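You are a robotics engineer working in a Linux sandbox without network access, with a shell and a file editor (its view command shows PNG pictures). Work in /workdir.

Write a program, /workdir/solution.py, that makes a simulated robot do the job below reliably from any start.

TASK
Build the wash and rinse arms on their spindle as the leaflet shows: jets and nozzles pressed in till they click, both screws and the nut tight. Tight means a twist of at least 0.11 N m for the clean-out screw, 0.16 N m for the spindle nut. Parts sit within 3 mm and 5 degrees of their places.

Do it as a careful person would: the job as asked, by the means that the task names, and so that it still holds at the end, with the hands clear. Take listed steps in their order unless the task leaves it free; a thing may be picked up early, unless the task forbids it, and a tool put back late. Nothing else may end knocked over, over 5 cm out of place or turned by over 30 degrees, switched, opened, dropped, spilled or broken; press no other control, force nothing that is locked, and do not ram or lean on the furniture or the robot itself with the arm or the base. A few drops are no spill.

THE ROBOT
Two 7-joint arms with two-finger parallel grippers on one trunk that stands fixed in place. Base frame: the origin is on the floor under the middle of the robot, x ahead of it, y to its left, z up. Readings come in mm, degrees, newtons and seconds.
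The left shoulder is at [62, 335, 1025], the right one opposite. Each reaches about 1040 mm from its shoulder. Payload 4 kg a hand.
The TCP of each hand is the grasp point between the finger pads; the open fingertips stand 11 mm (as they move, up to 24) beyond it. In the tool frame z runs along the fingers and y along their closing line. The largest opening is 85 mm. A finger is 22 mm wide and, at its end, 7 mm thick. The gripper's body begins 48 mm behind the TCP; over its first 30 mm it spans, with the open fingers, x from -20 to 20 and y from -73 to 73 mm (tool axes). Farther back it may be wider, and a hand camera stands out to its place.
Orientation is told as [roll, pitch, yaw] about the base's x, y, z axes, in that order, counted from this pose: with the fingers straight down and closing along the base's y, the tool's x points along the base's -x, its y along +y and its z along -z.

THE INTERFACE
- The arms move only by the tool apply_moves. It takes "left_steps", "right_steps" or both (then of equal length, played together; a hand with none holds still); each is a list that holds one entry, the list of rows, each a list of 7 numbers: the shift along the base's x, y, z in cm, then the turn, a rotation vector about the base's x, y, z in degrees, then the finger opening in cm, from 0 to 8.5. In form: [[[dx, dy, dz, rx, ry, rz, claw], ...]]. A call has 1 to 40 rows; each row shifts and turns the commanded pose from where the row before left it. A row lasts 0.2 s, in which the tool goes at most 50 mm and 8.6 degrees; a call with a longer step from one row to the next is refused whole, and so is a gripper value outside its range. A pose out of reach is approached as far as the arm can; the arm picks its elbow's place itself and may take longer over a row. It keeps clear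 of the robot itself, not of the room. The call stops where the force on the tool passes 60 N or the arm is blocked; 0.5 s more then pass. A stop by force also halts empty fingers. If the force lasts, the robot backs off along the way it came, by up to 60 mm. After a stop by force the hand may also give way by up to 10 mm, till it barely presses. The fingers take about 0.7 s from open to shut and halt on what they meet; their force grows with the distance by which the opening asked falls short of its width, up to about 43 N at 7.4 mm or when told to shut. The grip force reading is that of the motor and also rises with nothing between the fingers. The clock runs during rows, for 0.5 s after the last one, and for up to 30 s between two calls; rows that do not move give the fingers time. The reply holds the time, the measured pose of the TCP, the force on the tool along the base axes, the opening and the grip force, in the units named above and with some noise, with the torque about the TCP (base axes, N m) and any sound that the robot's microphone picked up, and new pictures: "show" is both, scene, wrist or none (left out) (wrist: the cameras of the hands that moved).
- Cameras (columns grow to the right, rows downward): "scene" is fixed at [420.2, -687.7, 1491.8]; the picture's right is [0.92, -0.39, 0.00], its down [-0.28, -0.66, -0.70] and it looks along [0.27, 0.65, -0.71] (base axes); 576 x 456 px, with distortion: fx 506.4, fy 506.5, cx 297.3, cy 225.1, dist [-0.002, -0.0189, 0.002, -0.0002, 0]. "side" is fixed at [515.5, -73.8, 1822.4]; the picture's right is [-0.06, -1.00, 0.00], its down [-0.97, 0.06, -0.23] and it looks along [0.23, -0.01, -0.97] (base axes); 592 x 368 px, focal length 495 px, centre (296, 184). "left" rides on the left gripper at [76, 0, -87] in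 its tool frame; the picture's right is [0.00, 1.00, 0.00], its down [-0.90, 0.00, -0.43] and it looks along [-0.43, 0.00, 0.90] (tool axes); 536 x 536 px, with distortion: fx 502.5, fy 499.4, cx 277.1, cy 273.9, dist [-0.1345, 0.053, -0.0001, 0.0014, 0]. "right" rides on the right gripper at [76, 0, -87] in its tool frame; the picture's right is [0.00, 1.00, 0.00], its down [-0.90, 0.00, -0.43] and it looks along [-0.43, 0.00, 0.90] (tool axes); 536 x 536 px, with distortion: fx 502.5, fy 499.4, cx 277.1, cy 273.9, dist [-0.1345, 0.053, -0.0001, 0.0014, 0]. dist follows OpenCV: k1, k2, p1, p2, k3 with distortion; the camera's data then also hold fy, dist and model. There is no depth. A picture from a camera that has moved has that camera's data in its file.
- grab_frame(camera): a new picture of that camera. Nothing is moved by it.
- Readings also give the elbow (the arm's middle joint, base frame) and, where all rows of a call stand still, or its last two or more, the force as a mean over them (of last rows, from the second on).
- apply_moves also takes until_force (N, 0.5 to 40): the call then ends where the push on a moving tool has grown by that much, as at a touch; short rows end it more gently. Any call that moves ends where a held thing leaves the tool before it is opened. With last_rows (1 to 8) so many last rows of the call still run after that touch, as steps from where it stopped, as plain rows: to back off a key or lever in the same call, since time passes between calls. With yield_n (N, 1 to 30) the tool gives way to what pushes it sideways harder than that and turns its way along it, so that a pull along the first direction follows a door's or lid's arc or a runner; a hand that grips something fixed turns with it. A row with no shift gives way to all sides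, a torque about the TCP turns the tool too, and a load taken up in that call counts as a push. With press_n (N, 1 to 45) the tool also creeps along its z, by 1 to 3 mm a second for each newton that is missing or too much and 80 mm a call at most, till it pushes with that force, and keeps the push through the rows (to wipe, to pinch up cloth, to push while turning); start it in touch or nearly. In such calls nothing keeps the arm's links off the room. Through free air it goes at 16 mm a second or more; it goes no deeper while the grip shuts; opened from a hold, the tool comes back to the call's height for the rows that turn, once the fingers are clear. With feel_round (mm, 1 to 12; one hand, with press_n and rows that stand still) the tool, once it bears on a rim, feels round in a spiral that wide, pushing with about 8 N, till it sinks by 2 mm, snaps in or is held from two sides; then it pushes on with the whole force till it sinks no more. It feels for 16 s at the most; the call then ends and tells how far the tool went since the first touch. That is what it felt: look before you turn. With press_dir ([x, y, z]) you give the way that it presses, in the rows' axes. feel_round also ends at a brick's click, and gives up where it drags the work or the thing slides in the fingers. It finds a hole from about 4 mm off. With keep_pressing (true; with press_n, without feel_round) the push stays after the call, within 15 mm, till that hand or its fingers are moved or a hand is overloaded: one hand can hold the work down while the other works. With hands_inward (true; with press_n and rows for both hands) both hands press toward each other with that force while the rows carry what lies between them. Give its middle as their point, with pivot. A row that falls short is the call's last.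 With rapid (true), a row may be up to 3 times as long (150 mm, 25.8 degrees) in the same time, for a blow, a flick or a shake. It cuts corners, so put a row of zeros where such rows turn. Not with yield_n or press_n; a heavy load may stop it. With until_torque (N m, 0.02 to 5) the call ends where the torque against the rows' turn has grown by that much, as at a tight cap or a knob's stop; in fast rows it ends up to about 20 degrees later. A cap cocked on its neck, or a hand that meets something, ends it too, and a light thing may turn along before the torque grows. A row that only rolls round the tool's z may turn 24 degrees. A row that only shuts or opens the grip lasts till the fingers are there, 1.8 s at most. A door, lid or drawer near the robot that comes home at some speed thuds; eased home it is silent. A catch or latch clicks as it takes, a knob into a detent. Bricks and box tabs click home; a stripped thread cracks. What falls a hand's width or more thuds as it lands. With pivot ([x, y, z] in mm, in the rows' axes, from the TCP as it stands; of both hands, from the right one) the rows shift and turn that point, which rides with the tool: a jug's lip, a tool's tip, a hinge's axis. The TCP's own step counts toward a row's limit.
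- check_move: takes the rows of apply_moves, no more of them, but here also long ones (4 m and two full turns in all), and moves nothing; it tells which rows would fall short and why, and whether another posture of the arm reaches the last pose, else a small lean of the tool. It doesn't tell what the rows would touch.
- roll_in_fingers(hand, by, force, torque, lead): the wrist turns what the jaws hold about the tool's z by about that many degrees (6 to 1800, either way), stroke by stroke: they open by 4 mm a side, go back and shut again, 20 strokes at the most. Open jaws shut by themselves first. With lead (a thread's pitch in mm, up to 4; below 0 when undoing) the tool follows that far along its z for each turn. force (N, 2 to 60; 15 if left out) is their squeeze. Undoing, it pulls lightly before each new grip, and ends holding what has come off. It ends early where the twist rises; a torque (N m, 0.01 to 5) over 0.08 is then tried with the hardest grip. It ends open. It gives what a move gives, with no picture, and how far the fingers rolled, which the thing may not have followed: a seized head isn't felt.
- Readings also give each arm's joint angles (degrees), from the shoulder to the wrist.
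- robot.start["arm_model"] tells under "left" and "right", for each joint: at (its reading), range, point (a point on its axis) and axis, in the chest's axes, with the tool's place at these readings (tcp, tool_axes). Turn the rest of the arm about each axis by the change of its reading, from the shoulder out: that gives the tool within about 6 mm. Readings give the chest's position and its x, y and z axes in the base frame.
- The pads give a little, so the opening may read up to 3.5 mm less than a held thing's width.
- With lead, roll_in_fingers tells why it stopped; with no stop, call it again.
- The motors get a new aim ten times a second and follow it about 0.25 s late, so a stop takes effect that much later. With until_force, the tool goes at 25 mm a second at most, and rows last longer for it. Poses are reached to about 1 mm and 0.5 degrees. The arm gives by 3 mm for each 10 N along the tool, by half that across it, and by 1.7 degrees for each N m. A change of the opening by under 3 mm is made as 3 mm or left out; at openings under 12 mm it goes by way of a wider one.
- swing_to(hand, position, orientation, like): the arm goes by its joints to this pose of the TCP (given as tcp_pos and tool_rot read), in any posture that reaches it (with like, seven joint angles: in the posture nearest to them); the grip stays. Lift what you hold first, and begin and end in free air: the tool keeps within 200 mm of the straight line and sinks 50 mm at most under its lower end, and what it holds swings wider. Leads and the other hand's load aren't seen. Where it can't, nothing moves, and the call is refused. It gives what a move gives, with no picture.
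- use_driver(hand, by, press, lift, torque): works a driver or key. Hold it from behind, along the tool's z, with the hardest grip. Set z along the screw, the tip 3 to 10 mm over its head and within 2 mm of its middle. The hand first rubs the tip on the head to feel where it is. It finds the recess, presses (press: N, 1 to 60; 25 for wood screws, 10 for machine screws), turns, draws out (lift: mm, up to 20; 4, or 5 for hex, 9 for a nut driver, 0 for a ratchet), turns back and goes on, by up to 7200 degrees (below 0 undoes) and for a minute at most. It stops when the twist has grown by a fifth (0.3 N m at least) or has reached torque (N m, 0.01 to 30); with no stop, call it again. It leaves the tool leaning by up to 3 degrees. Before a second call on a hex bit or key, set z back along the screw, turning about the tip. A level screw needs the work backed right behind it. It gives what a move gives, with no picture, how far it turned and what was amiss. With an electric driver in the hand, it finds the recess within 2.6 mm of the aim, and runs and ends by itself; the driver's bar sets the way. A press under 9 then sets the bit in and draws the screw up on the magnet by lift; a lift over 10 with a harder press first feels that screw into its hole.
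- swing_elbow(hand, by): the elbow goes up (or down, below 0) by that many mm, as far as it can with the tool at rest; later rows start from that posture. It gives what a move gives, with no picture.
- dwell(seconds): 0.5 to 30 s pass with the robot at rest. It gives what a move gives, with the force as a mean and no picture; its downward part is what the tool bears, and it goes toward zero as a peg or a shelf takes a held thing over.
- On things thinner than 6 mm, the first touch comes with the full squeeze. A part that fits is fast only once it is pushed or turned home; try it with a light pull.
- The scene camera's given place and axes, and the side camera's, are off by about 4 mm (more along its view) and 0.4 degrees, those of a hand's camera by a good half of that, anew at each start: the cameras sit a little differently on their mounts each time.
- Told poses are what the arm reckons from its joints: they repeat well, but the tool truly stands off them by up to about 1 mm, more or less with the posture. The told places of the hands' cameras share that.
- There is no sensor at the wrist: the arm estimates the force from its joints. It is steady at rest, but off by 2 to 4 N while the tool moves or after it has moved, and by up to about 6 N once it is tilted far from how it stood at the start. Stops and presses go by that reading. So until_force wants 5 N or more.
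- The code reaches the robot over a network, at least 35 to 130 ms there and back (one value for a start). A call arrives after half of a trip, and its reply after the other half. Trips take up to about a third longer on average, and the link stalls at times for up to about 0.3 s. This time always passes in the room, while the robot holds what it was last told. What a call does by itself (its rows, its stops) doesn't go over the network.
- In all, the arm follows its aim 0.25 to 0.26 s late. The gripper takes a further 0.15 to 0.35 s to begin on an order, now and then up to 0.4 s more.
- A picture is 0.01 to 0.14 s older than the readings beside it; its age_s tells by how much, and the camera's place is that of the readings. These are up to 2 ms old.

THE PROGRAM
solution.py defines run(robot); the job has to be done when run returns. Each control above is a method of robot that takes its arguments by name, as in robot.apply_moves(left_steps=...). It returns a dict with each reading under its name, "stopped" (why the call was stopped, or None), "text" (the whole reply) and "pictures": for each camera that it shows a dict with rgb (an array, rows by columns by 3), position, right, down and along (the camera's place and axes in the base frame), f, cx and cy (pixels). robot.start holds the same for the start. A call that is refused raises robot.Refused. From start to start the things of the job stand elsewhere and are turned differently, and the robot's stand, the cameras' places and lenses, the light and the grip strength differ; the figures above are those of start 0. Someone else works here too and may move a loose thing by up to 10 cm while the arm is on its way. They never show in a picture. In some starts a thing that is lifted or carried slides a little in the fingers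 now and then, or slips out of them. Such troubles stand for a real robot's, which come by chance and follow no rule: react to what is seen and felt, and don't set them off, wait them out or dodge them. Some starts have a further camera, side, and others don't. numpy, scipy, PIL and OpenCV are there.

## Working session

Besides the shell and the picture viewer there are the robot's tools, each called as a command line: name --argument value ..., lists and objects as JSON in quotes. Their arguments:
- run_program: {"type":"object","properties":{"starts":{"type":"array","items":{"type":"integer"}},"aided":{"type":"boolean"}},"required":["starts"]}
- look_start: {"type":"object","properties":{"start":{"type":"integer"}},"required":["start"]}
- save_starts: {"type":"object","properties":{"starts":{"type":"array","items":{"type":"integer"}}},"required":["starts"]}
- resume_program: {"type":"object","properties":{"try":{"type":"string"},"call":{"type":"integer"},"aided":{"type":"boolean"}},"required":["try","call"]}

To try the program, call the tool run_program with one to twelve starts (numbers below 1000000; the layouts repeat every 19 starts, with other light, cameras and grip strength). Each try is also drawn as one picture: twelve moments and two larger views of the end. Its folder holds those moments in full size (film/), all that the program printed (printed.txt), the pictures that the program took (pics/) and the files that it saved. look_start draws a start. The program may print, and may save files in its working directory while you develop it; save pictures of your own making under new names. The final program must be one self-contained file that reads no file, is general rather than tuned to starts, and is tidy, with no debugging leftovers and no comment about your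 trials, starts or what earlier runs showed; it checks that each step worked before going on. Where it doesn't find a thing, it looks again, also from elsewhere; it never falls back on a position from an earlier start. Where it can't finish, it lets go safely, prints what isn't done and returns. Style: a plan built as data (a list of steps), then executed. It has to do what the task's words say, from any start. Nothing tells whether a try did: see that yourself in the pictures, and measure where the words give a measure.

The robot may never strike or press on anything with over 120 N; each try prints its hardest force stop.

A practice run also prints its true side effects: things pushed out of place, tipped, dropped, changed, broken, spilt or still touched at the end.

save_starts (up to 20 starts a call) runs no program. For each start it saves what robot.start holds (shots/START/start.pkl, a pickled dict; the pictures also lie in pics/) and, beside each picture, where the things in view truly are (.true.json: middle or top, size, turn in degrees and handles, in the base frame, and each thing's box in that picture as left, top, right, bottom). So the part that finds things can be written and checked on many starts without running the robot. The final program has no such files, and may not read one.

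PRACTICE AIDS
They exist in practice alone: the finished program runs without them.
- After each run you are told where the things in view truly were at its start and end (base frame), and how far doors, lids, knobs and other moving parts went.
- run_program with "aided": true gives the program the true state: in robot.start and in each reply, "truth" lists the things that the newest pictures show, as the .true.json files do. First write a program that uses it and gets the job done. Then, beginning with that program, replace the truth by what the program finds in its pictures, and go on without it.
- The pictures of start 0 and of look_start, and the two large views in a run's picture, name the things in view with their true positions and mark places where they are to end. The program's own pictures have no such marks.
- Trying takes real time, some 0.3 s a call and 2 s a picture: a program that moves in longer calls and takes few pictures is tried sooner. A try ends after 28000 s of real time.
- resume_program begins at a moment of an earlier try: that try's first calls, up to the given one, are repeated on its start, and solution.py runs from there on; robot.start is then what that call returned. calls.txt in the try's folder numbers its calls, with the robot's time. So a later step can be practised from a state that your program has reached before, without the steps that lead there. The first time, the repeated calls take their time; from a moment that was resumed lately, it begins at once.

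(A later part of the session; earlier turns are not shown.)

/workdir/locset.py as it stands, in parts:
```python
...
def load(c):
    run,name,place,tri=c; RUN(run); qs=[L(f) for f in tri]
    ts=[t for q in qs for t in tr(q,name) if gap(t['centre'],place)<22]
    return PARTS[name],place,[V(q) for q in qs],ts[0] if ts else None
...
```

run_program --starts '[412,413,414,415,416,417,418,419,420,421,422,423]'

```text
start 412: the program ran to its end; ended at 1484 s after 818 calls; force stops 0; side effects: none; picture: runs/069_start412/film.png
truly, at the start (base frame, mm): spindle stand middle [748.0, -90.0, 820.0], turned -81.0 degrees; thrust washer middle [618.0, 364.0, 752.0], turned -88.0 degrees; bearing bush middle [620.0, 306.0, 765.0], turned -88.0 degrees; wash arm middle [775.0, 257.0, 764.0], turned -88.0 degrees; arm spacer middle [621.0, 252.0, 759.0], turned -88.0 degrees; rinse arm middle [701.0, 254.0, 760.0], turned -88.0 degrees; top washer middle [623.0, 198.0, 752.0], turned -88.0 degrees; clean-out screw middle [790.0, -420.0, 765.0], turned -90.0 degrees; clean-out screw middle [725.0, -420.0, 765.0], turned -90.0 degrees; wash jet middle [790.0, -265.0, 759.0], turned -90.0 degrees; wash jet middle [790.0, -315.0, 759.0], turned -90.0 degrees; wash jet middle [790.0, -365.0, 759.0], turned -90.0 degrees; wash jet middle [725.0, -265.0, 759.0], turned -90.0 degrees; wash jet middle [725.0, -315.0, 759.0], turned -90.0 degrees; wash jet middle [725.0, -365.0, 759.0], turned -90.0 degrees; rinse nozzle middle [660.0, -265.0, 758.0], turned -90.0 degrees
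truly, at the end (base frame, mm): spindle stand middle [748.0, -90.0, 820.0], turned -81.0 degrees; thrust washer middle [748.0, -90.0, 790.0], turned -71.0 degrees; bearing bush middle [748.0, -90.0, 812.0], turned -53.0 degrees; wash arm middle [749.0, -90.0, 811.0], turned -80.0 degrees; arm spacer middle [748.0, -90.0, 840.0], turned -118.0 degrees; rinse arm middle [749.0, -90.0, 863.0], turned -80.0 degrees; top washer middle [748.0, -90.0, 879.0], turned -42.0 degrees; clean-out screw middle [770.0, -214.0, 827.0], turned 7.0 degrees; clean-out screw middle [728.0, 34.0, 827.0], turned -178.0 degrees; wash jet middle [756.0, -133.0, 824.0], turned 6.0 degrees; wash jet middle [737.0, -19.0, 824.0], turned -173.0 degrees; wash jet middle [732.0, 9.0, 824.0], turned -173.0 degrees; wash jet middle [741.0, -47.0, 824.0], turned -174.0 degrees; wash jet middle [761.0, -161.0, 824.0], turned 8.0 degrees; wash jet middle [766.0, -188.0, 824.0], turned 8.0 degrees; rinse nozzle middle [768.0, -200.0, 874.0], turned -97.0 degrees
The arms are built.

start 413: the program ran to its end; ended at 1590 s after 854 calls; force stops 0; side effects: none; picture: runs/069_start413/film.png
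truly, at the start (base frame, mm): spindle stand middle [734.0, -98.0, 820.0], turned -74.0 degrees; thrust washer middle [695.0, 391.0, 752.0], turned -105.0 degrees; bearing bush middle [680.0, 335.0, 765.0], turned -105.0 degrees; wash arm middle [814.0, 242.0, 764.0], turned -105.0 degrees; arm spacer middle [666.0, 283.0, 759.0], turned -105.0 degrees; rinse arm middle [743.0, 261.0, 760.0], turned -105.0 degrees; top washer middle [651.0, 230.0, 752.0], turned -105.0 degrees; clean-out screw middle [786.0, -427.0, 765.0], turned -93.0 degrees; clean-out screw middle [722.0, -424.0, 765.0], turned -93.0 degrees; wash jet middle [795.0, -273.0, 759.0], turned -93.0 degrees; wash jet middle [792.0, -323.0, 759.0], turned -93.0 degrees; wash jet middle [789.0, -372.0, 759.0], turned -93.0 degrees; wash jet middle [730.0, -269.0, 759.0], turned -93.0 degrees; wash jet middle [727.0, -319.0, 759.0], turned -93.0 degrees; wash jet middle [725.0, -369.0, 759.0], turned -93.0 degrees; rinse nozzle middle [665.0, -266.0, 758.0], turned -93.0 degrees
truly, at the end (base frame, mm): spindle stand middle [734.0, -98.0, 820.0], turned -74.0 degrees; thrust washer middle [734.0, -98.0, 790.0], turned -99.0 degrees; bearing bush middle [734.0, -98.0, 812.0], turned -88.0 degrees; wash arm middle [735.0, -98.0, 811.0], turned 107.0 degrees; arm spacer middle [734.0, -98.0, 840.0], turned -142.0 degrees; rinse arm middle [735.0, -98.0, 863.0], turned 106.0 degrees; top washer middle [735.0, -98.0, 879.0], turned -54.0 degrees; clean-out screw middle [771.0, -219.0, 827.0], turned 14.0 degrees; clean-out screw middle [698.0, 23.0, 827.0], turned -168.0 degrees; wash jet middle [747.0, -140.0, 824.0], turned 10.0 degrees; wash jet middle [714.0, -29.0, 824.0], turned -170.0 degrees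; wash jet middle [706.0, -2.0, 824.0], turned -169.0 degrees; wash jet middle [722.0, -56.0, 824.0], turned -170.0 degrees; wash jet middle [764.0, -194.0, 824.0], turned 13.0 degrees; wash jet middle [755.0, -167.0, 824.0], turned 13.0 degrees; rinse nozzle middle [766.0, -205.0, 874.0], turned -96.0 degrees
The arms are built.

start 414: the program ran to its end; ended at 1021 s after 513 calls; force stops 0; side effects: none; picture: runs/069_start414/film.png
truly, at the start (base frame, mm): spindle stand middle [765.0, -54.0, 820.0], turned -99.0 degrees; thrust washer middle [621.0, 369.0, 752.0], turned -88.0 degrees; bearing bush middle [623.0, 311.0, 765.0], turned -88.0 degrees; wash arm middle [779.0, 263.0, 764.0], turned -88.0 degrees; arm spacer middle [625.0, 257.0, 759.0], turned -88.0 degrees; rinse arm middle [705.0, 260.0, 760.0], turned -88.0 degrees; top washer middle [626.0, 203.0, 752.0], turned -88.0 degrees; clean-out screw middle [790.0, -420.0, 765.0], turned -90.0 degrees; clean-out screw middle [725.0, -420.0, 765.0], turned -90.0 degrees; wash jet middle [790.0, -265.0, 759.0], turned -90.0 degrees; wash jet middle [790.0, -315.0, 759.0], turned -90.0 degrees; wash jet middle [790.0, -365.0, 759.0], turned -90.0 degrees; wash jet middle [725.0, -265.0, 759.0], turned -90.0 degrees; wash jet middle [725.0, -315.0, 759.0], turned -90.0 degrees; wash jet middle [725.0, -365.0, 759.0], turned -90.0 degrees; rinse nozzle middle [660.0, -265.0, 758.0], turned -90.0 degrees
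truly, at the end (base frame, mm): spindle stand middle [765.0, -54.0, 820.0], turned -99.0 degrees; thrust washer middle [765.0, -54.0, 790.0], turned -90.0 degrees; bearing bush middle [764.0, -54.0, 812.0], turned -80.0 degrees; wash arm middle [764.0, -53.0, 811.0], turned -20.0 degrees; arm spacer middle [625.0, 257.0, 759.0], turned -88.0 degrees; rinse arm middle [705.0, 260.0, 760.0], turned -88.0 degrees; top washer middle [627.0, 203.0, 752.0], turned -88.0 degrees; clean-out screw middle [883.0, -95.0, 827.0], turned 68.0 degrees; clean-out screw middle [646.0, -11.0, 827.0], turned -112.0 degrees; wash jet middle [790.0, -265.0, 759.0], turned -90.0 degrees; wash jet middle [735.0, -152.0, 748.0], turned 88.0 degrees; wash jet middle [790.0, -365.0, 759.0], turned -90.0 degrees; wash jet middle [723.0, -38.0, 824.0], turned -113.0 degrees; wash jet middle [832.0, -77.0, 824.0], turned 69.0 degrees; wash jet middle [859.0, -86.0, 824.0], turned 69.0 degrees; rinse nozzle middle [660.0, -265.0, 758.0], turned -90.0 degrees
Stopped, because the wash jet does not go between the fingers. Not done:
- press a wash jet into the wash arm till it clicks
- press a wash jet into the wash arm till it clicks
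- press a wash jet into the wash arm till it clicks
- slide the arm spacer down the spindle
- see the arm spacer on its seat
- slide the rinse arm down the spindle
- see the rinse arm on its seat
- press a rinse nozzle into the rinse arm till it clicks
- press a rinse nozzle into the rinse arm till it clicks
- let go of the rinse arm
- press a rinse nozzle into the rinse arm till it clicks
- press a rinse nozzle into the rinse arm till it clicks
- let go of the rinse arm
- swing the rinse arm clear of the mat
- slide the top washer down the spindle
- see the top washer on its seat
- set the spindle nut on
- turn the spindle nut tight
- line up the arms
- take the hands clear

start 415: the program ran to its end; ended at 1506 s after 812 calls; force stops 0; side effects: none; picture: runs/069_start415/film.png
truly, at the start (base frame, mm): spindle stand middle [733.0, -50.0, 820.0], turned -109.0 degrees; thrust washer middle [627.0, 379.0, 752.0], turned -86.0 degrees; bearing bush middle [631.0, 321.0, 765.0], turned -86.0 degrees; wash arm middle [788.0, 277.0, 764.0], turned -86.0 degrees; arm spacer middle [634.0, 267.0, 759.0], turned -86.0 degrees; rinse arm middle [714.0, 272.0, 760.0], turned -86.0 degrees; top washer middle [638.0, 213.0, 752.0], turned -86.0 degrees; clean-out screw middle [790.0, -420.0, 765.0], turned -90.0 degrees; clean-out screw middle [725.0, -420.0, 765.0], turned -90.0 degrees; wash jet middle [790.0, -265.0, 759.0], turned -90.0 degrees; wash jet middle [790.0, -315.0, 759.0], turned -90.0 degrees; wash jet middle [790.0, -365.0, 759.0], turned -90.0 degrees; wash jet middle [725.0, -265.0, 759.0], turned -90.0 degrees; wash jet middle [725.0, -315.0, 759.0], turned -90.0 degrees; wash jet middle [725.0, -365.0, 759.0],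 turned -90.0 degrees; rinse nozzle middle [660.0, -265.0, 758.0], turned -90.0 degrees
truly, at the end (base frame, mm): spindle stand middle [733.0, -49.0, 820.0], turned -109.0 degrees; thrust washer middle [733.0, -49.0, 790.0], turned -58.0 degrees; bearing bush middle [734.0, -49.0, 812.0], turned -11.0 degrees; wash arm middle [734.0, -50.0, 811.0], turned -109.0 degrees; arm spacer middle [733.0, -50.0, 840.0], turned -122.0 degrees; rinse arm middle [733.0, -50.0, 863.0], turned 72.0 degrees; top washer middle [733.0, -50.0, 879.0], turned 112.0 degrees; clean-out screw middle [693.0, -169.0, 827.0], turned -19.0 degrees; clean-out screw middle [775.0, 69.0, 827.0], turned 162.0 degrees; wash jet middle [720.0, -92.0, 824.0], turned -22.0 degrees; wash jet middle [757.0, 18.0, 824.0], turned 157.0 degrees; wash jet middle [766.0, 45.0, 824.0], turned 157.0 degrees; wash jet middle [748.0, -8.0, 824.0], turned 158.0 degrees; wash jet middle [710.0, -118.0, 824.0], turned -20.0 degrees; wash jet middle [701.0, -144.0, 824.0], turned -20.0 degrees; rinse nozzle middle [768.0, 56.0, 874.0], turned 58.0 degrees
The arms are built.

start 416: the program ran to its end; ended at 1507 s after 804 calls; force stops 0; side effects: none; picture: runs/069_start416/film.png
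truly, at the start (base frame, mm): spindle stand middle [749.0, -112.0, 820.0], turned -81.0 degrees; thrust washer middle [686.0, 386.0, 752.0], turned -108.0 degrees; bearing bush middle [668.0, 331.0, 765.0], turned -108.0 degrees; wash arm middle [798.0, 232.0, 764.0], turned -108.0 degrees; arm spacer middle [652.0, 280.0, 759.0], turned -108.0 degrees; rinse arm middle [728.0, 255.0, 760.0], turned -108.0 degrees; top washer middle [635.0, 229.0, 752.0], turned -108.0 degrees; clean-out screw middle [790.0, -420.0, 765.0], turned -90.0 degrees; clean-out screw middle [725.0, -420.0, 765.0], turned -90.0 degrees; wash jet middle [790.0, -265.0, 759.0], turned -90.0 degrees; wash jet middle [790.0, -315.0, 759.0], turned -90.0 degrees; wash jet middle [790.0, -365.0, 759.0], turned -90.0 degrees; wash jet middle [725.0, -265.0, 759.0], turned -90.0 degrees; wash jet middle [725.0, -315.0, 759.0], turned -90.0 degrees; wash jet middle [725.0, -365.0, 759.0], turned -90.0 degrees; rinse nozzle middle [660.0, -265.0, 758.0], turned -90.0 degrees
truly, at the end (base frame, mm): spindle stand middle [749.0, -112.0, 820.0], turned -81.0 degrees; thrust washer middle [749.0, -112.0, 790.0], turned -93.0 degrees; bearing bush middle [750.0, -112.0, 812.0], turned -84.0 degrees; wash arm middle [750.0, -112.0, 811.0], turned 99.0 degrees; arm spacer middle [749.0, -112.0, 840.0], turned -141.0 degrees; rinse arm middle [750.0, -112.0, 863.0], turned -81.0 degrees; top washer middle [749.0, -112.0, 879.0], turned 118.0 degrees; clean-out screw middle [769.0, -237.0, 827.0], turned 8.0 degrees; clean-out screw middle [731.0, 12.0, 827.0], turned -173.0 degrees; wash jet middle [735.0, -13.0, 824.0], turned -174.0 degrees; wash jet middle [739.0, -41.0, 824.0], turned -174.0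 degrees; wash jet middle [757.0, -156.0, 824.0], turned 6.0 degrees; wash jet middle [743.0, -69.0, 824.0], turned -174.0 degrees; wash jet middle [761.0, -183.0, 824.0], turned 8.0 degrees; wash jet middle [765.0, -211.0, 824.0], turned 12.0 degrees; rinse nozzle middle [732.0, -2.0, 875.0], turned 81.0 degrees
The arms are built.

start 417: the program ran to its end; ended at 1441 s after 778 calls; force stops 0; side effects: none; picture: runs/069_start417/film.png
truly, at the start (base frame, mm): spindle stand middle [714.0, -90.0, 820.0], turned -82.0 degrees; thrust washer middle [747.0, 393.0, 752.0], turned -117.0 degrees; bearing bush middle [721.0, 342.0, 765.0], turned -117.0 degrees; wash arm middle [835.0, 224.0, 764.0], turned -117.0 degrees; arm spacer middle [697.0, 293.0, 759.0], turned -117.0 degrees; rinse arm middle [769.0, 257.0, 760.0], turned -117.0 degrees; top washer middle [673.0, 245.0, 752.0], turned -117.0 degrees; clean-out screw middle [790.0, -420.0, 765.0], turned -90.0 degrees; clean-out screw middle [725.0, -420.0, 765.0], turned -90.0 degrees; wash jet middle [790.0, -265.0, 759.0], turned -90.0 degrees; wash jet middle [790.0, -315.0, 759.0], turned -90.0 degrees; wash jet middle [790.0, -365.0, 759.0], turned -90.0 degrees; wash jet middle [725.0, -265.0, 759.0], turned -90.0 degrees; wash jet middle [725.0, -315.0, 759.0], turned -90.0 degrees; wash jet middle [725.0, -365.0, 759.0], turned -90.0 degrees; rinse nozzle middle [660.0, -265.0, 758.0], turned -90.0 degrees
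truly, at the end (base frame, mm): spindle stand middle [714.0, -90.0, 820.0], turned -82.0 degrees; thrust washer middle [714.0, -89.0, 790.0], turned -166.0 degrees; bearing bush middle [714.0, -90.0, 812.0], turned 176.0 degrees; wash arm middle [714.0, -90.0, 811.0], turned 99.0 degrees; arm spacer middle [714.0, -90.0, 840.0], turned -150.0 degrees; rinse arm middle [714.0, -90.0, 863.0], turned 99.0 degrees; top washer middle [714.0, -90.0, 879.0], turned -74.0 degrees; clean-out screw middle [734.0, -214.0, 827.0], turned 7.0 degrees; clean-out screw middle [694.0, 35.0, 827.0], turned -173.0 degrees; wash jet middle [698.0, 9.0, 824.0], turned -171.0 degrees; wash jet middle [703.0, -19.0, 824.0], turned -167.0 degrees; wash jet middle [721.0, -133.0, 824.0], turned 13.0 degrees; wash jet middle [730.0, -189.0, 824.0], turned 9.0 degrees; wash jet middle [725.0, -161.0, 824.0], turned 9.0 degrees; wash jet middle [707.0, -46.0, 824.0], turned -168.0 degrees; rinse nozzle middle [731.0, -200.0, 875.0], turned -98.0 degrees
The arms are built.

start 418: the program ran to its end; ended at 1419 s after 795 calls; force stops 0; side effects: none; picture: runs/069_start418/film.png
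truly, at the start (base frame, mm): spindle stand middle [719.0, -73.0, 820.0], turned -85.0 degrees; thrust washer middle [633.0, 357.0, 752.0], turned -90.0 degrees; bearing bush middle [634.0, 299.0, 765.0], turned -90.0 degrees; wash arm middle [788.0, 246.0, 764.0], turned -90.0 degrees; arm spacer middle [634.0, 245.0, 759.0], turned -90.0 degrees; rinse arm middle [714.0, 245.0, 760.0], turned -90.0 degrees; top washer middle [634.0, 191.0, 752.0], turned -90.0 degrees; clean-out screw middle [790.0, -420.0, 765.0], turned -90.0 degrees; clean-out screw middle [725.0, -420.0, 765.0], turned -90.0 degrees; wash jet middle [790.0, -265.0, 759.0], turned -90.0 degrees; wash jet middle [790.0, -315.0, 759.0], turned -90.0 degrees; wash jet middle [790.0, -365.0, 759.0], turned -90.0 degrees; wash jet middle [725.0, -265.0, 759.0], turned -90.0 degrees; wash jet middle [725.0, -315.0, 759.0], turned -90.0 degrees; wash jet middle [725.0, -365.0, 759.0], turned -90.0 degrees; rinse nozzle middle [660.0, -265.0, 758.0], turned -90.0 degrees
truly, at the end (base frame, mm): spindle stand middle [719.0, -73.0, 820.0], turned -85.0 degrees; thrust washer middle [719.0, -73.0, 790.0], turned -133.0 degrees; bearing bush middle [719.0, -73.0, 812.0], turned -143.0 degrees; wash arm middle [720.0, -73.0, 811.0], turned -86.0 degrees; arm spacer middle [719.0, -73.0, 840.0], turned -125.0 degrees; rinse arm middle [719.0, -73.0, 863.0], turned 94.0 degrees; top washer middle [719.0, -73.0, 879.0], turned 129.0 degrees; clean-out screw middle [729.0, -199.0, 827.0], turned 3.0 degrees; clean-out screw middle [710.0, 52.0, 827.0], turned -178.0 degrees; wash jet middle [723.0, -117.0, 824.0], turned 9.0 degrees; wash jet middle [714.0, -2.0, 824.0], turned -172.0 degrees; wash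 jet middle [712.0, 26.0, 824.0], turned -173.0 degrees; wash jet middle [716.0, -29.0, 824.0], turned -172.0 degrees; wash jet middle [725.0, -145.0, 824.0], turned 4.0 degrees; wash jet middle [727.0, -173.0, 824.0], turned 5.0 degrees; rinse nozzle middle [710.0, 39.0, 874.0], turned 80.0 degrees
The arms are built.

start 419: the program ran to its end; ended at 1497 s after 850 calls; force stops 0; side effects: none; picture: runs/069_start419/film.png
truly, at the start (base frame, mm): spindle stand middle [752.0, -86.0, 820.0], turned -55.0 degrees; thrust washer middle [613.0, 324.0, 752.0], turned -81.0 degrees; bearing bush middle [622.0, 267.0, 765.0], turned -81.0 degrees; wash arm middle [783.0, 237.0, 764.0], turned -81.0 degrees; arm spacer middle [631.0, 213.0, 759.0], turned -81.0 degrees; rinse arm middle [710.0, 226.0, 760.0], turned -81.0 degrees; top washer middle [639.0, 160.0, 752.0], turned -81.0 degrees; clean-out screw middle [790.0, -420.0, 765.0], turned -90.0 degrees; clean-out screw middle [725.0, -420.0, 765.0], turned -90.0 degrees; wash jet middle [790.0, -265.0, 759.0], turned -90.0 degrees; wash jet middle [790.0, -315.0, 759.0], turned -90.0 degrees; wash jet middle [790.0, -365.0, 759.0], turned -90.0 degrees; wash jet middle [725.0, -265.0, 759.0], turned -90.0 degrees; wash jet middle [725.0, -315.0, 759.0], turned -90.0 degrees; wash jet middle [725.0, -365.0, 759.0], turned -90.0 degrees; rinse nozzle middle [660.0, -265.0, 758.0], turned -90.0 degrees
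truly, at the end (base frame, mm): spindle stand middle [752.0, -86.0, 820.0], turned -55.0 degrees; thrust washer middle [752.0, -85.0, 790.0], turned -56.0 degrees; bearing bush middle [752.0, -85.0, 812.0], turned -39.0 degrees; wash arm middle [753.0, -85.0, 811.0], turned 125.0 degrees; arm spacer middle [752.0, -85.0, 840.0], turned -106.0 degrees; rinse arm middle [753.0, -85.0, 863.0], turned -55.0 degrees; top washer middle [752.0, -86.0, 879.0], turned -11.0 degrees; clean-out screw middle [680.0, 18.0, 827.0], turned -147.0 degrees; clean-out screw middle [825.0, -188.0, 827.0], turned 34.0 degrees; wash jet middle [727.0, -49.0, 824.0], turned -148.0 degrees; wash jet middle [794.0, -144.0, 824.0], turned 33.0 degrees; wash jet middle [810.0, -167.0, 824.0], turned 33.0 degrees; wash jet middle [778.0, -121.0, 824.0], turned 33.0 degrees; wash jet middle [711.0, -26.0, 824.0], turned -145.0 degrees; wash jet middle [695.0, -3.0, 824.0], turned -142.0 degrees; rinse nozzle middle [817.0, -177.0, 874.0], turned -71.0 degrees
The arms are built.

start 420: the program ran to its end; ended at 1385 s after 734 calls; force stops 0; side effects: none; picture: runs/069_start420/film.png
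truly, at the start (base frame, mm): spindle stand middle [712.0, -83.0, 820.0], turned -56.0 degrees; thrust washer middle [653.0, 344.0, 752.0], turned -92.0 degrees; bearing bush middle [651.0, 286.0, 765.0], turned -92.0 degrees; wash arm middle [803.0, 226.0, 764.0], turned -92.0 degrees; arm spacer middle [649.0, 232.0, 759.0], turned -92.0 degrees; rinse arm middle [729.0, 229.0, 760.0], turned -92.0 degrees; top washer middle [647.0, 178.0, 752.0], turned -92.0 degrees; clean-out screw middle [790.0, -420.0, 765.0], turned -90.0 degrees; clean-out screw middle [725.0, -420.0, 765.0], turned -90.0 degrees; wash jet middle [790.0, -265.0, 759.0], turned -90.0 degrees; wash jet middle [790.0, -315.0, 759.0], turned -90.0 degrees; wash jet middle [790.0, -365.0, 759.0], turned -90.0 degrees; wash jet middle [725.0, -265.0, 759.0], turned -90.0 degrees; wash jet middle [725.0, -315.0, 759.0], turned -90.0 degrees; wash jet middle [725.0, -365.0, 759.0], turned -90.0 degrees; rinse nozzle middle [660.0, -265.0, 758.0], turned -90.0 degrees
truly, at the end (base frame, mm): spindle stand middle [712.0, -83.0, 820.0], turned -56.0 degrees; thrust washer middle [713.0, -82.0, 790.0], turned -77.0 degrees; wash arm middle [713.0, -82.0, 811.0], turned 124.0 degrees; arm spacer middle [712.0, -83.0, 840.0], turned -118.0 degrees; rinse arm middle [713.0, -82.0, 863.0], turned -57.0 degrees; top washer middle [712.0, -83.0, 879.0], turned -26.0 degrees; clean-out screw middle [643.0, 23.0, 827.0], turned -149.0 degrees; clean-out screw middle [783.0, -186.0, 827.0], turned 31.0 degrees; wash jet middle [688.0, -45.0, 824.0], turned -150.0 degrees; wash jet middle [768.0, -165.0, 824.0], turned 30.0 degrees; wash jet middle [753.0, -142.0, 824.0], turned 30.0 degrees; wash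 jet middle [737.0, -118.0, 824.0], turned 30.0 degrees; wash jet middle [673.0, -22.0, 824.0], turned -150.0 degrees; wash jet middle [657.0, 1.0, 824.0], turned -150.0 degrees; rinse nozzle middle [775.0, -176.0, 875.0], turned -73.0 degrees; rinse nozzle middle [651.0, 11.0, 874.0], turned 107.0 degrees
The arms are built.

start 421: the program ran to its end; ended at 1435 s after 783 calls; force stops 0; side effects: none; picture: runs/069_start421/film.png
truly, at the start (base frame, mm): spindle stand middle [729.0, -85.0, 820.0], turned -83.0 degrees; thrust washer middle [658.0, 345.0, 752.0], turned -90.0 degrees; bearing bush middle [657.0, 287.0, 765.0], turned -90.0 degrees; wash arm middle [811.0, 232.0, 764.0], turned -90.0 degrees; arm spacer middle [657.0, 233.0, 759.0], turned -90.0 degrees; rinse arm middle [737.0, 233.0, 760.0], turned -90.0 degrees; top washer middle [657.0, 179.0, 752.0], turned -90.0 degrees; clean-out screw middle [790.0, -420.0, 765.0], turned -90.0 degrees; clean-out screw middle [725.0, -420.0, 765.0], turned -90.0 degrees; wash jet middle [790.0, -265.0, 759.0], turned -90.0 degrees; wash jet middle [790.0, -315.0, 759.0], turned -90.0 degrees; wash jet middle [790.0, -365.0, 759.0], turned -90.0 degrees; wash jet middle [725.0, -265.0, 759.0], turned -90.0 degrees; wash jet middle [725.0, -315.0, 759.0], turned -90.0 degrees; wash jet middle [725.0, -365.0, 759.0], turned -90.0 degrees; rinse nozzle middle [660.0, -265.0, 758.0], turned -90.0 degrees
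truly, at the end (base frame, mm): spindle stand middle [729.0, -85.0, 820.0], turned -84.0 degrees; thrust washer middle [729.0, -85.0, 790.0], turned -132.0 degrees; bearing bush middle [729.0, -85.0, 812.0], turned -153.0 degrees; wash arm middle [729.0, -85.0, 811.0], turned -84.0 degrees; arm spacer middle [729.0, -85.0, 840.0], turned -120.0 degrees; rinse arm middle [729.0, -85.0, 863.0], turned 96.0 degrees; top washer middle [729.0, -85.0, 879.0], turned 130.0 degrees; clean-out screw middle [743.0, -210.0, 827.0], turned 4.0 degrees; clean-out screw middle [716.0, 40.0, 827.0], turned -176.0 degrees; wash jet middle [719.0, 14.0, 824.0], turned -171.0 degrees; wash jet middle [722.0, -13.0, 824.0], turned -172.0 degrees; wash jet middle [734.0, -129.0, 824.0], turned 9.0 degrees; wash jet middle [740.0, -184.0, 824.0], turned 7.0 degrees; wash jet middle [737.0, -157.0, 824.0], turned 4.0 degrees; wash jet middle [725.0, -41.0, 824.0], turned -172.0 degrees; rinse nozzle middle [717.0, 26.0, 875.0], turned 79.0 degrees
The arms are built.

start 422: the program ran to its end; ended at 1889 s after 1018 calls; force stops 0; side effects: none; picture: runs/069_start422/film.png
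truly, at the start (base frame, mm): spindle stand middle [709.0, -49.0, 820.0], turned -106.0 degrees; thrust washer middle [635.0, 357.0, 752.0], turned -79.0 degrees; bearing bush middle [646.0, 300.0, 765.0], turned -79.0 degrees; wash arm middle [807.0, 276.0, 764.0], turned -79.0 degrees; arm spacer middle [656.0, 247.0, 759.0], turned -79.0 degrees; rinse arm middle [735.0, 262.0, 760.0], turned -79.0 degrees; top washer middle [666.0, 194.0, 752.0], turned -79.0 degrees; clean-out screw middle [790.0, -420.0, 765.0], turned -90.0 degrees; clean-out screw middle [725.0, -420.0, 765.0], turned -90.0 degrees; wash jet middle [790.0, -265.0, 759.0], turned -90.0 degrees; wash jet middle [790.0, -315.0, 759.0], turned -90.0 degrees; wash jet middle [790.0, -365.0, 759.0], turned -90.0 degrees; wash jet middle [725.0, -265.0, 759.0], turned -90.0 degrees; wash jet middle [725.0, -315.0, 759.0], turned -90.0 degrees; wash jet middle [725.0, -365.0, 759.0], turned -90.0 degrees; rinse nozzle middle [660.0, -265.0, 758.0], turned -90.0 degrees
truly, at the end (base frame, mm): spindle stand middle [709.0, -49.0, 820.0], turned -106.0 degrees; thrust washer middle [709.0, -48.0, 790.0], turned -128.0 degrees; bearing bush middle [709.0, -48.0, 812.0], turned -145.0 degrees; wash arm middle [709.0, -49.0, 811.0], turned -105.0 degrees; arm spacer middle [709.0, -49.0, 840.0], turned -113.0 degrees; rinse arm middle [709.0, -49.0, 863.0], turned -106.0 degrees; top washer middle [709.0, -49.0, 879.0], turned -63.0 degrees; clean-out screw middle [676.0, -170.0, 827.0], turned 141.0 degrees; clean-out screw middle [743.0, 73.0, 827.0], turned 166.0 degrees; wash jet middle [736.0, 48.0, 824.0], turned 167.0 degrees; wash jet middle [728.0, 21.0, 824.0], turned 169.0 degrees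; wash jet middle [698.0, -91.0, 824.0], turned -12.0 degrees; wash jet middle [721.0, -6.0, 824.0], turned 168.0 degrees; wash jet middle [690.0, -118.0, 824.0], turned -33.0 degrees; wash jet middle [683.0, -145.0, 824.0], turned -13.0 degrees; rinse nozzle middle [725.0, 7.0, 874.0], turned 66.0 degrees
The arms are built.

start 423: the program ran to its end; ended at 1902 s after 1032 calls; force stops 0; side effects: none; picture: runs/069_start423/film.png
truly, at the start (base frame, mm): spindle stand middle [727.0, -63.0, 820.0], turned -77.0 degrees; thrust washer middle [676.0, 336.0, 752.0], turned -96.0 degrees; bearing bush middle [670.0, 279.0, 765.0], turned -96.0 degrees; wash arm middle [818.0, 209.0, 764.0], turned -96.0 degrees; arm spacer middle [665.0, 225.0, 759.0], turned -96.0 degrees; rinse arm middle [745.0, 217.0, 760.0], turned -96.0 degrees; top washer middle [659.0, 171.0, 752.0], turned -96.0 degrees; clean-out screw middle [790.0, -420.0, 765.0], turned -90.0 degrees; clean-out screw middle [725.0, -420.0, 765.0], turned -90.0 degrees; wash jet middle [790.0, -265.0, 759.0], turned -90.0 degrees; wash jet middle [790.0, -315.0, 759.0], turned -90.0 degrees; wash jet middle [790.0, -365.0, 759.0], turned -90.0 degrees; wash jet middle [725.0, -265.0, 759.0], turned -90.0 degrees; wash jet middle [725.0, -315.0, 759.0], turned -90.0 degrees; wash jet middle [725.0, -365.0, 759.0], turned -90.0 degrees; rinse nozzle middle [660.0, -265.0, 758.0], turned -90.0 degrees
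truly, at the end (base frame, mm): spindle stand middle [728.0, -63.0, 820.0], turned -77.0 degrees; thrust washer middle [727.0, -63.0, 790.0], turned -72.0 degrees; bearing bush middle [728.0, -63.0, 812.0], turned -39.0 degrees; wash arm middle [728.0, -63.0, 811.0], turned -76.0 degrees; arm spacer middle [727.0, -63.0, 840.0], turned -135.0 degrees; rinse arm middle [728.0, -63.0, 863.0], turned -76.0 degrees; top washer middle [728.0, -63.0, 879.0], turned -49.0 degrees; clean-out screw middle [759.0, -186.0, 827.0], turned 167.0 degrees; clean-out screw middle [698.0, 59.0, 827.0], turned -169.0 degrees; wash jet middle [739.0, -106.0, 824.0], turned 10.0 degrees; wash jet middle [711.0, 7.0, 824.0], turned -170.0 degrees; wash jet middle [704.0, 34.0, 824.0], turned -171.0 degrees; wash jet middle [718.0, -21.0, 824.0], turned -170.0 degrees; wash jet middle [746.0, -133.0, 824.0], turned 10.0 degrees; wash jet middle [752.0, -160.0, 824.0], turned 10.0 degrees; rinse nozzle middle [754.0, -172.0, 875.0], turned -91.0 degrees
The arms are built.
```

```bash
cd /workdir; ls runs/069_start414; for r in runs/069_*; do echo $r $(grep -c "left the tool" $r/calls.txt); done; head -3 runs/069_start414/calls.txt | cut -c1-200; cat fin.py
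```

```text
calls.txt
film
film.png
pics
printed.txt
solution.py
runs/069_start412 0
runs/069_start413 0
runs/069_start414 0
runs/069_start415 0
runs/069_start416 0
runs/069_start417 0
runs/069_start418 0
runs/069_start419 0
runs/069_start420 0
runs/069_start421 0
runs/069_start422 0
runs/069_start423 0
1 8.4 s swing_to
2 9.2 s apply_moves
3 10.0 s apply_moves
from vt import *
CAX=np.array([[0,1,0],[-0.9,0,-0.43],[-0.43,0,0.9]]); 
def FV(run,n,width=85.2):
    f=sorted(glob.glob(f'runs/{run}/pics/{n:03d}_*.png'))[0]; side='left' if 'left' in f else 'right'
    q=json.load(open(f[:-4]+'.json')); q['rgb']=cv2.imread(f)[...,::-1]
    q0=json.load(open(f'runs/{run}/pics/000_{side}.json'))
    A=np.array([q['right'],q['down'],q['along']]); C=np.array([[0,1,0],[-np.cos(0.4443),0,-np.sin(0.4443)],[-np.sin(0.4443),0,np.cos(0.4443)]])
    rot=A.T@C
    h=types.SimpleNamespace(pos=np.array(q['position'])-rot@CAMERA,rot=rot,width=width,part=None,camera_shift=np.zeros(3))
    key=(run,side)
    if key not in SH:
        SH[key]=np.zeros(3); sh=[]
        for g in sorted(glob.glob(f'runs/{run}/pics/0[01]?_{side}.png'))[1:3]:
            v=FV(run,int(os.path.basename(g)[:3])); p,a,s=v.fit(turned(pad_marks(85.2),v.rot),v.tcp,reach=8,rise=9,step=1.0,hide=False); sh.append((v.tcp-p)@v.rot)
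        SH[key]=np.mean(sh,0)
    h.camera_shift=SH[key]
    return View(q,h)
```

View /workdir/runs/069_start414/film.png

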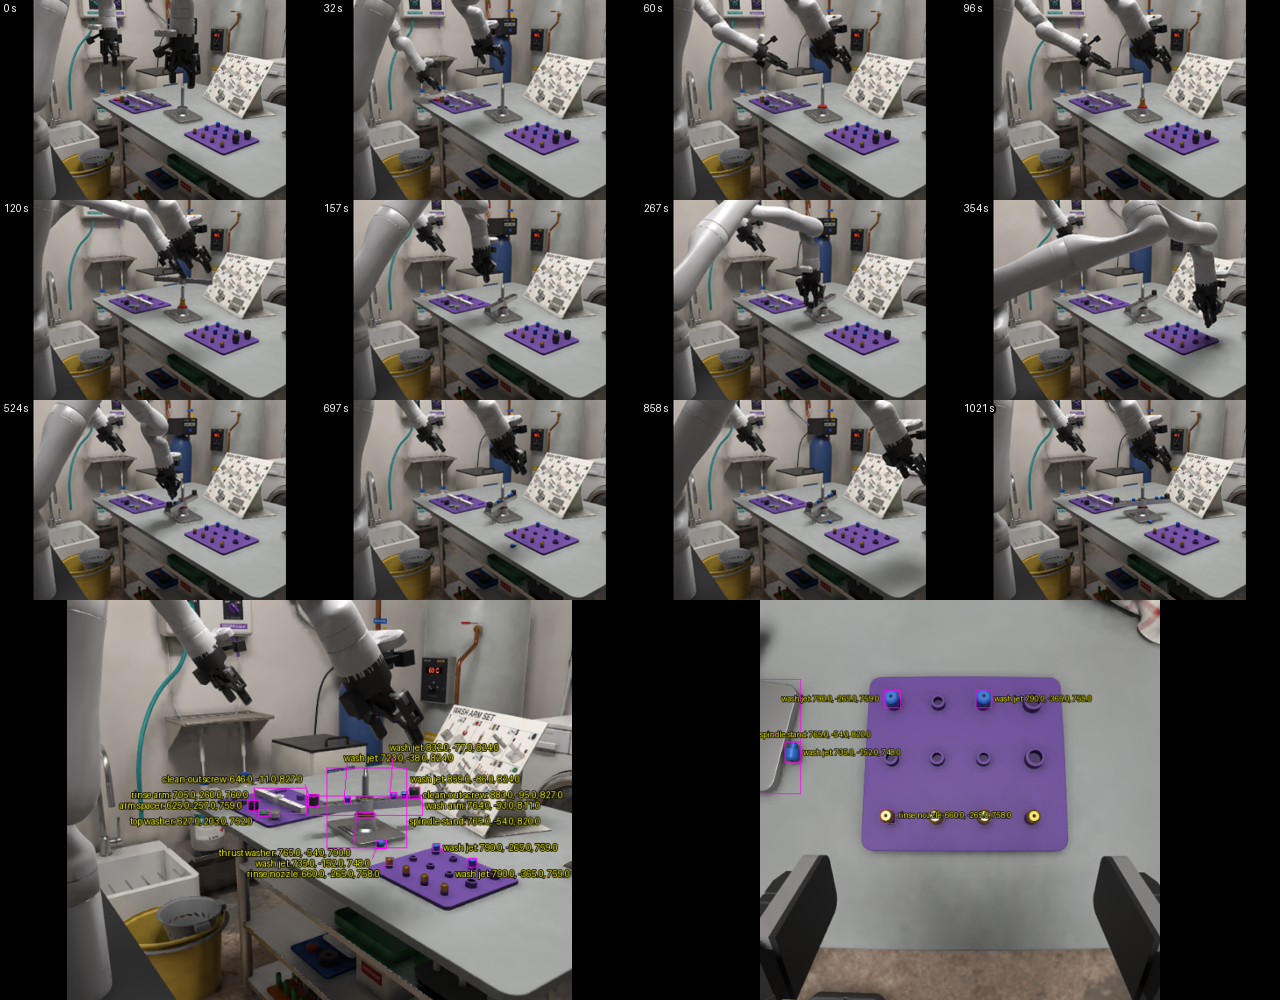

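```bash
cd /workdir && cut -d' ' -f4- runs/069_start414/calls.txt | cut -c1-80 | sort | uniq -c | sort -rn | head -12; grep -n "swing_to\|check_move" runs/069_start414/calls.txt | cut -d: -f2 | tr '\n' ';' | sed 's/ s / /g'; echo; python - <<'EOF'
import glob,json,os,numpy as np
for f in sorted(glob.glob('runs/069_start414/pics/*_right.json')):
    n=int(os.path.basename(f)[:3])
    if n>=40:
        q=json.load(open(f)); print(n,np.round(q['position']).astype(int).tolist(),end='; ')
EOF
ls runs/069_start414/pics | tail -3
```

```text
    382 apply_moves
     91 grab_frame
     20 swing_to
      8 check_move
      4 roll_in_fingers
1 8.4 swing_to;8 20.6 swing_to;42 64.7 swing_to;68 100.0 swing_to;297 635.0 swing_to;313 664.8 swing_to;314 664.9 check_move;321 678.6 swing_to;322 678.7 check_move;329 696.9 swing_to;345 728.7 swing_to;346 728.8 check_move;353 744.8 swing_to;355 749.3 swing_to;371 780.4 swing_to;372 780.5 check_move;379 801.5 swing_to;380 801.6 check_move;389 817.3 swing_to;413 854.3 swing_to;448 917.2 swing_to;449 917.3 check_move;455 932.7 swing_to;471 963.3 swing_to;472 963.4 check_move;478 978.5 swing_to;494 1006.6 swing_to;495 1006.7 check_move;
125 [718, -72, 1150]; 128 [611, -345, 1145]; 132 [779, -420, 928]; 138 [779, -420, 942]; 142 [650, -106, 1002]; 160 [718, -72, 1151]; 168 [719, -72, 1150]; 176 [718, -72, 1150]; 179 [612, -345, 1145]; 182 [844, -420, 928]; 189 [844, -420, 943]; 192 [649, -106, 1003]; 211 [718, -73, 1151]; 214 [611, -344, 1146]; 217 [756, -314, 935]; 223 [754, -316, 942]; 226 [699, -82, 1003]; 241 [612, -345, 1144]; 244 [757, -365, 934]; 250 [754, -365, 942]; 253 [673, -95, 1002]; 279 [718, -72, 1151]; 286 [717, -71, 1150]; 289 [612, -345, 1145]; 293 [757, -266, 935]; 299 [753, -264, 943]; 302 [724, -72, 1003]; 321 [612, -345, 1145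]; 324 [821, -316, 935]; 330 [819, -314, 942]; 336 [726, -317, 1130]; 339 [786, -268, 1060]; 342 [664, -367, 1060]; 345 [775, -478, 1060]; 349 [612, -346, 1145]; 377 [517, -344, 1131]; 380 [549, -240, 1061]; 383 [474, -344, 1061]; 386 [544, -450, 1061]; 389 [612, -344, 1144]; 404 [516, -344, 1130]; 407 [572, -427, 1060]; 410 [443, -488, 1061]; 413 [494, -621, 1060]; 417 [612, -346, 1145]; 441 [688, -491, 1130]; 444 [744, -396, 1060]; 447 [605, -470, 1060]; 450 [693, -600, 1061]; 453 [783, -505, 936]; 459 [782, -505, 935]; 465 [689, -490, 1130]; 469 [739, -556, 1131]; 472 [580, -550, 1130]; 475 [736, -345, 1130]; 478 [576, -343, 1130]; 481 [671, -62, 1061]; 484 [586, -193, 1061]; 487 [726, -264, 1061]; 494 [718, -72, 1150]; 498 [611, -345, 1145]; 509 [668, -168, 1131]; 512 [670, -60, 1061]; 515 [586, -191, 1060]; 518 [726, -262, 1061]; 522 [612, -345, 1145]; 533 [669, -169, 1130]; 536 [670, -61, 1061]; 539 [585, -192, 1060]; 542 [726, -263, 1060]; 545 [611, -345, 1145]; 542_right.png
545_right.json
545_right.png
```

```bash
cd /workdir && python - <<'EOF'
import cv2,numpy as np
ns=[330,336,339,377,380,404,407,441,444,453,459,465,478,481,512]
ims=[]
for n in ns:
    im=cv2.imread(f'runs/069_start414/pics/{n:03d}_right.png'); im=cv2.resize(im,(330,330),interpolation=cv2.INTER_AREA); cv2.putText(im,str(n),(5,20),0,0.7,(0,255,255),2); ims.append(im)
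cv2.imwrite('v/m.png',np.vstack([np.hstack(ims[i:i+5]) for i in range(0,15,5)]))
EOF
sed -n 405,432p runs/069_start414/calls.txt | tr '\n' ';'
```

```text
405 842.9 s apply_moves;406 844.3 s apply_moves;407 845.7 s apply_moves;408 847.5 s apply_moves;409 848.3 s apply_moves;410 848.4 s grab_frame;411 850.9 s apply_moves;412 852.3 s apply_moves;413 854.3 s swing_to;414 856.1 s apply_moves;415 856.9 s apply_moves;416 857.0 s grab_frame;417 858.4 s apply_moves;418 859.2 s apply_moves;419 859.3 s grab_frame;420 861.2 s apply_moves;421 862.0 s apply_moves;422 862.1 s grab_frame;423 864.3 s apply_moves;424 865.1 s apply_moves;425 865.2 s grab_frame;426 866.9 s apply_moves;427 867.7 s apply_moves;428 867.8 s grab_frame;429 870.3 s apply_moves;430 871.1 s apply_moves;431 871.2 s grab_frame;432 873.4 s apply_moves;
```

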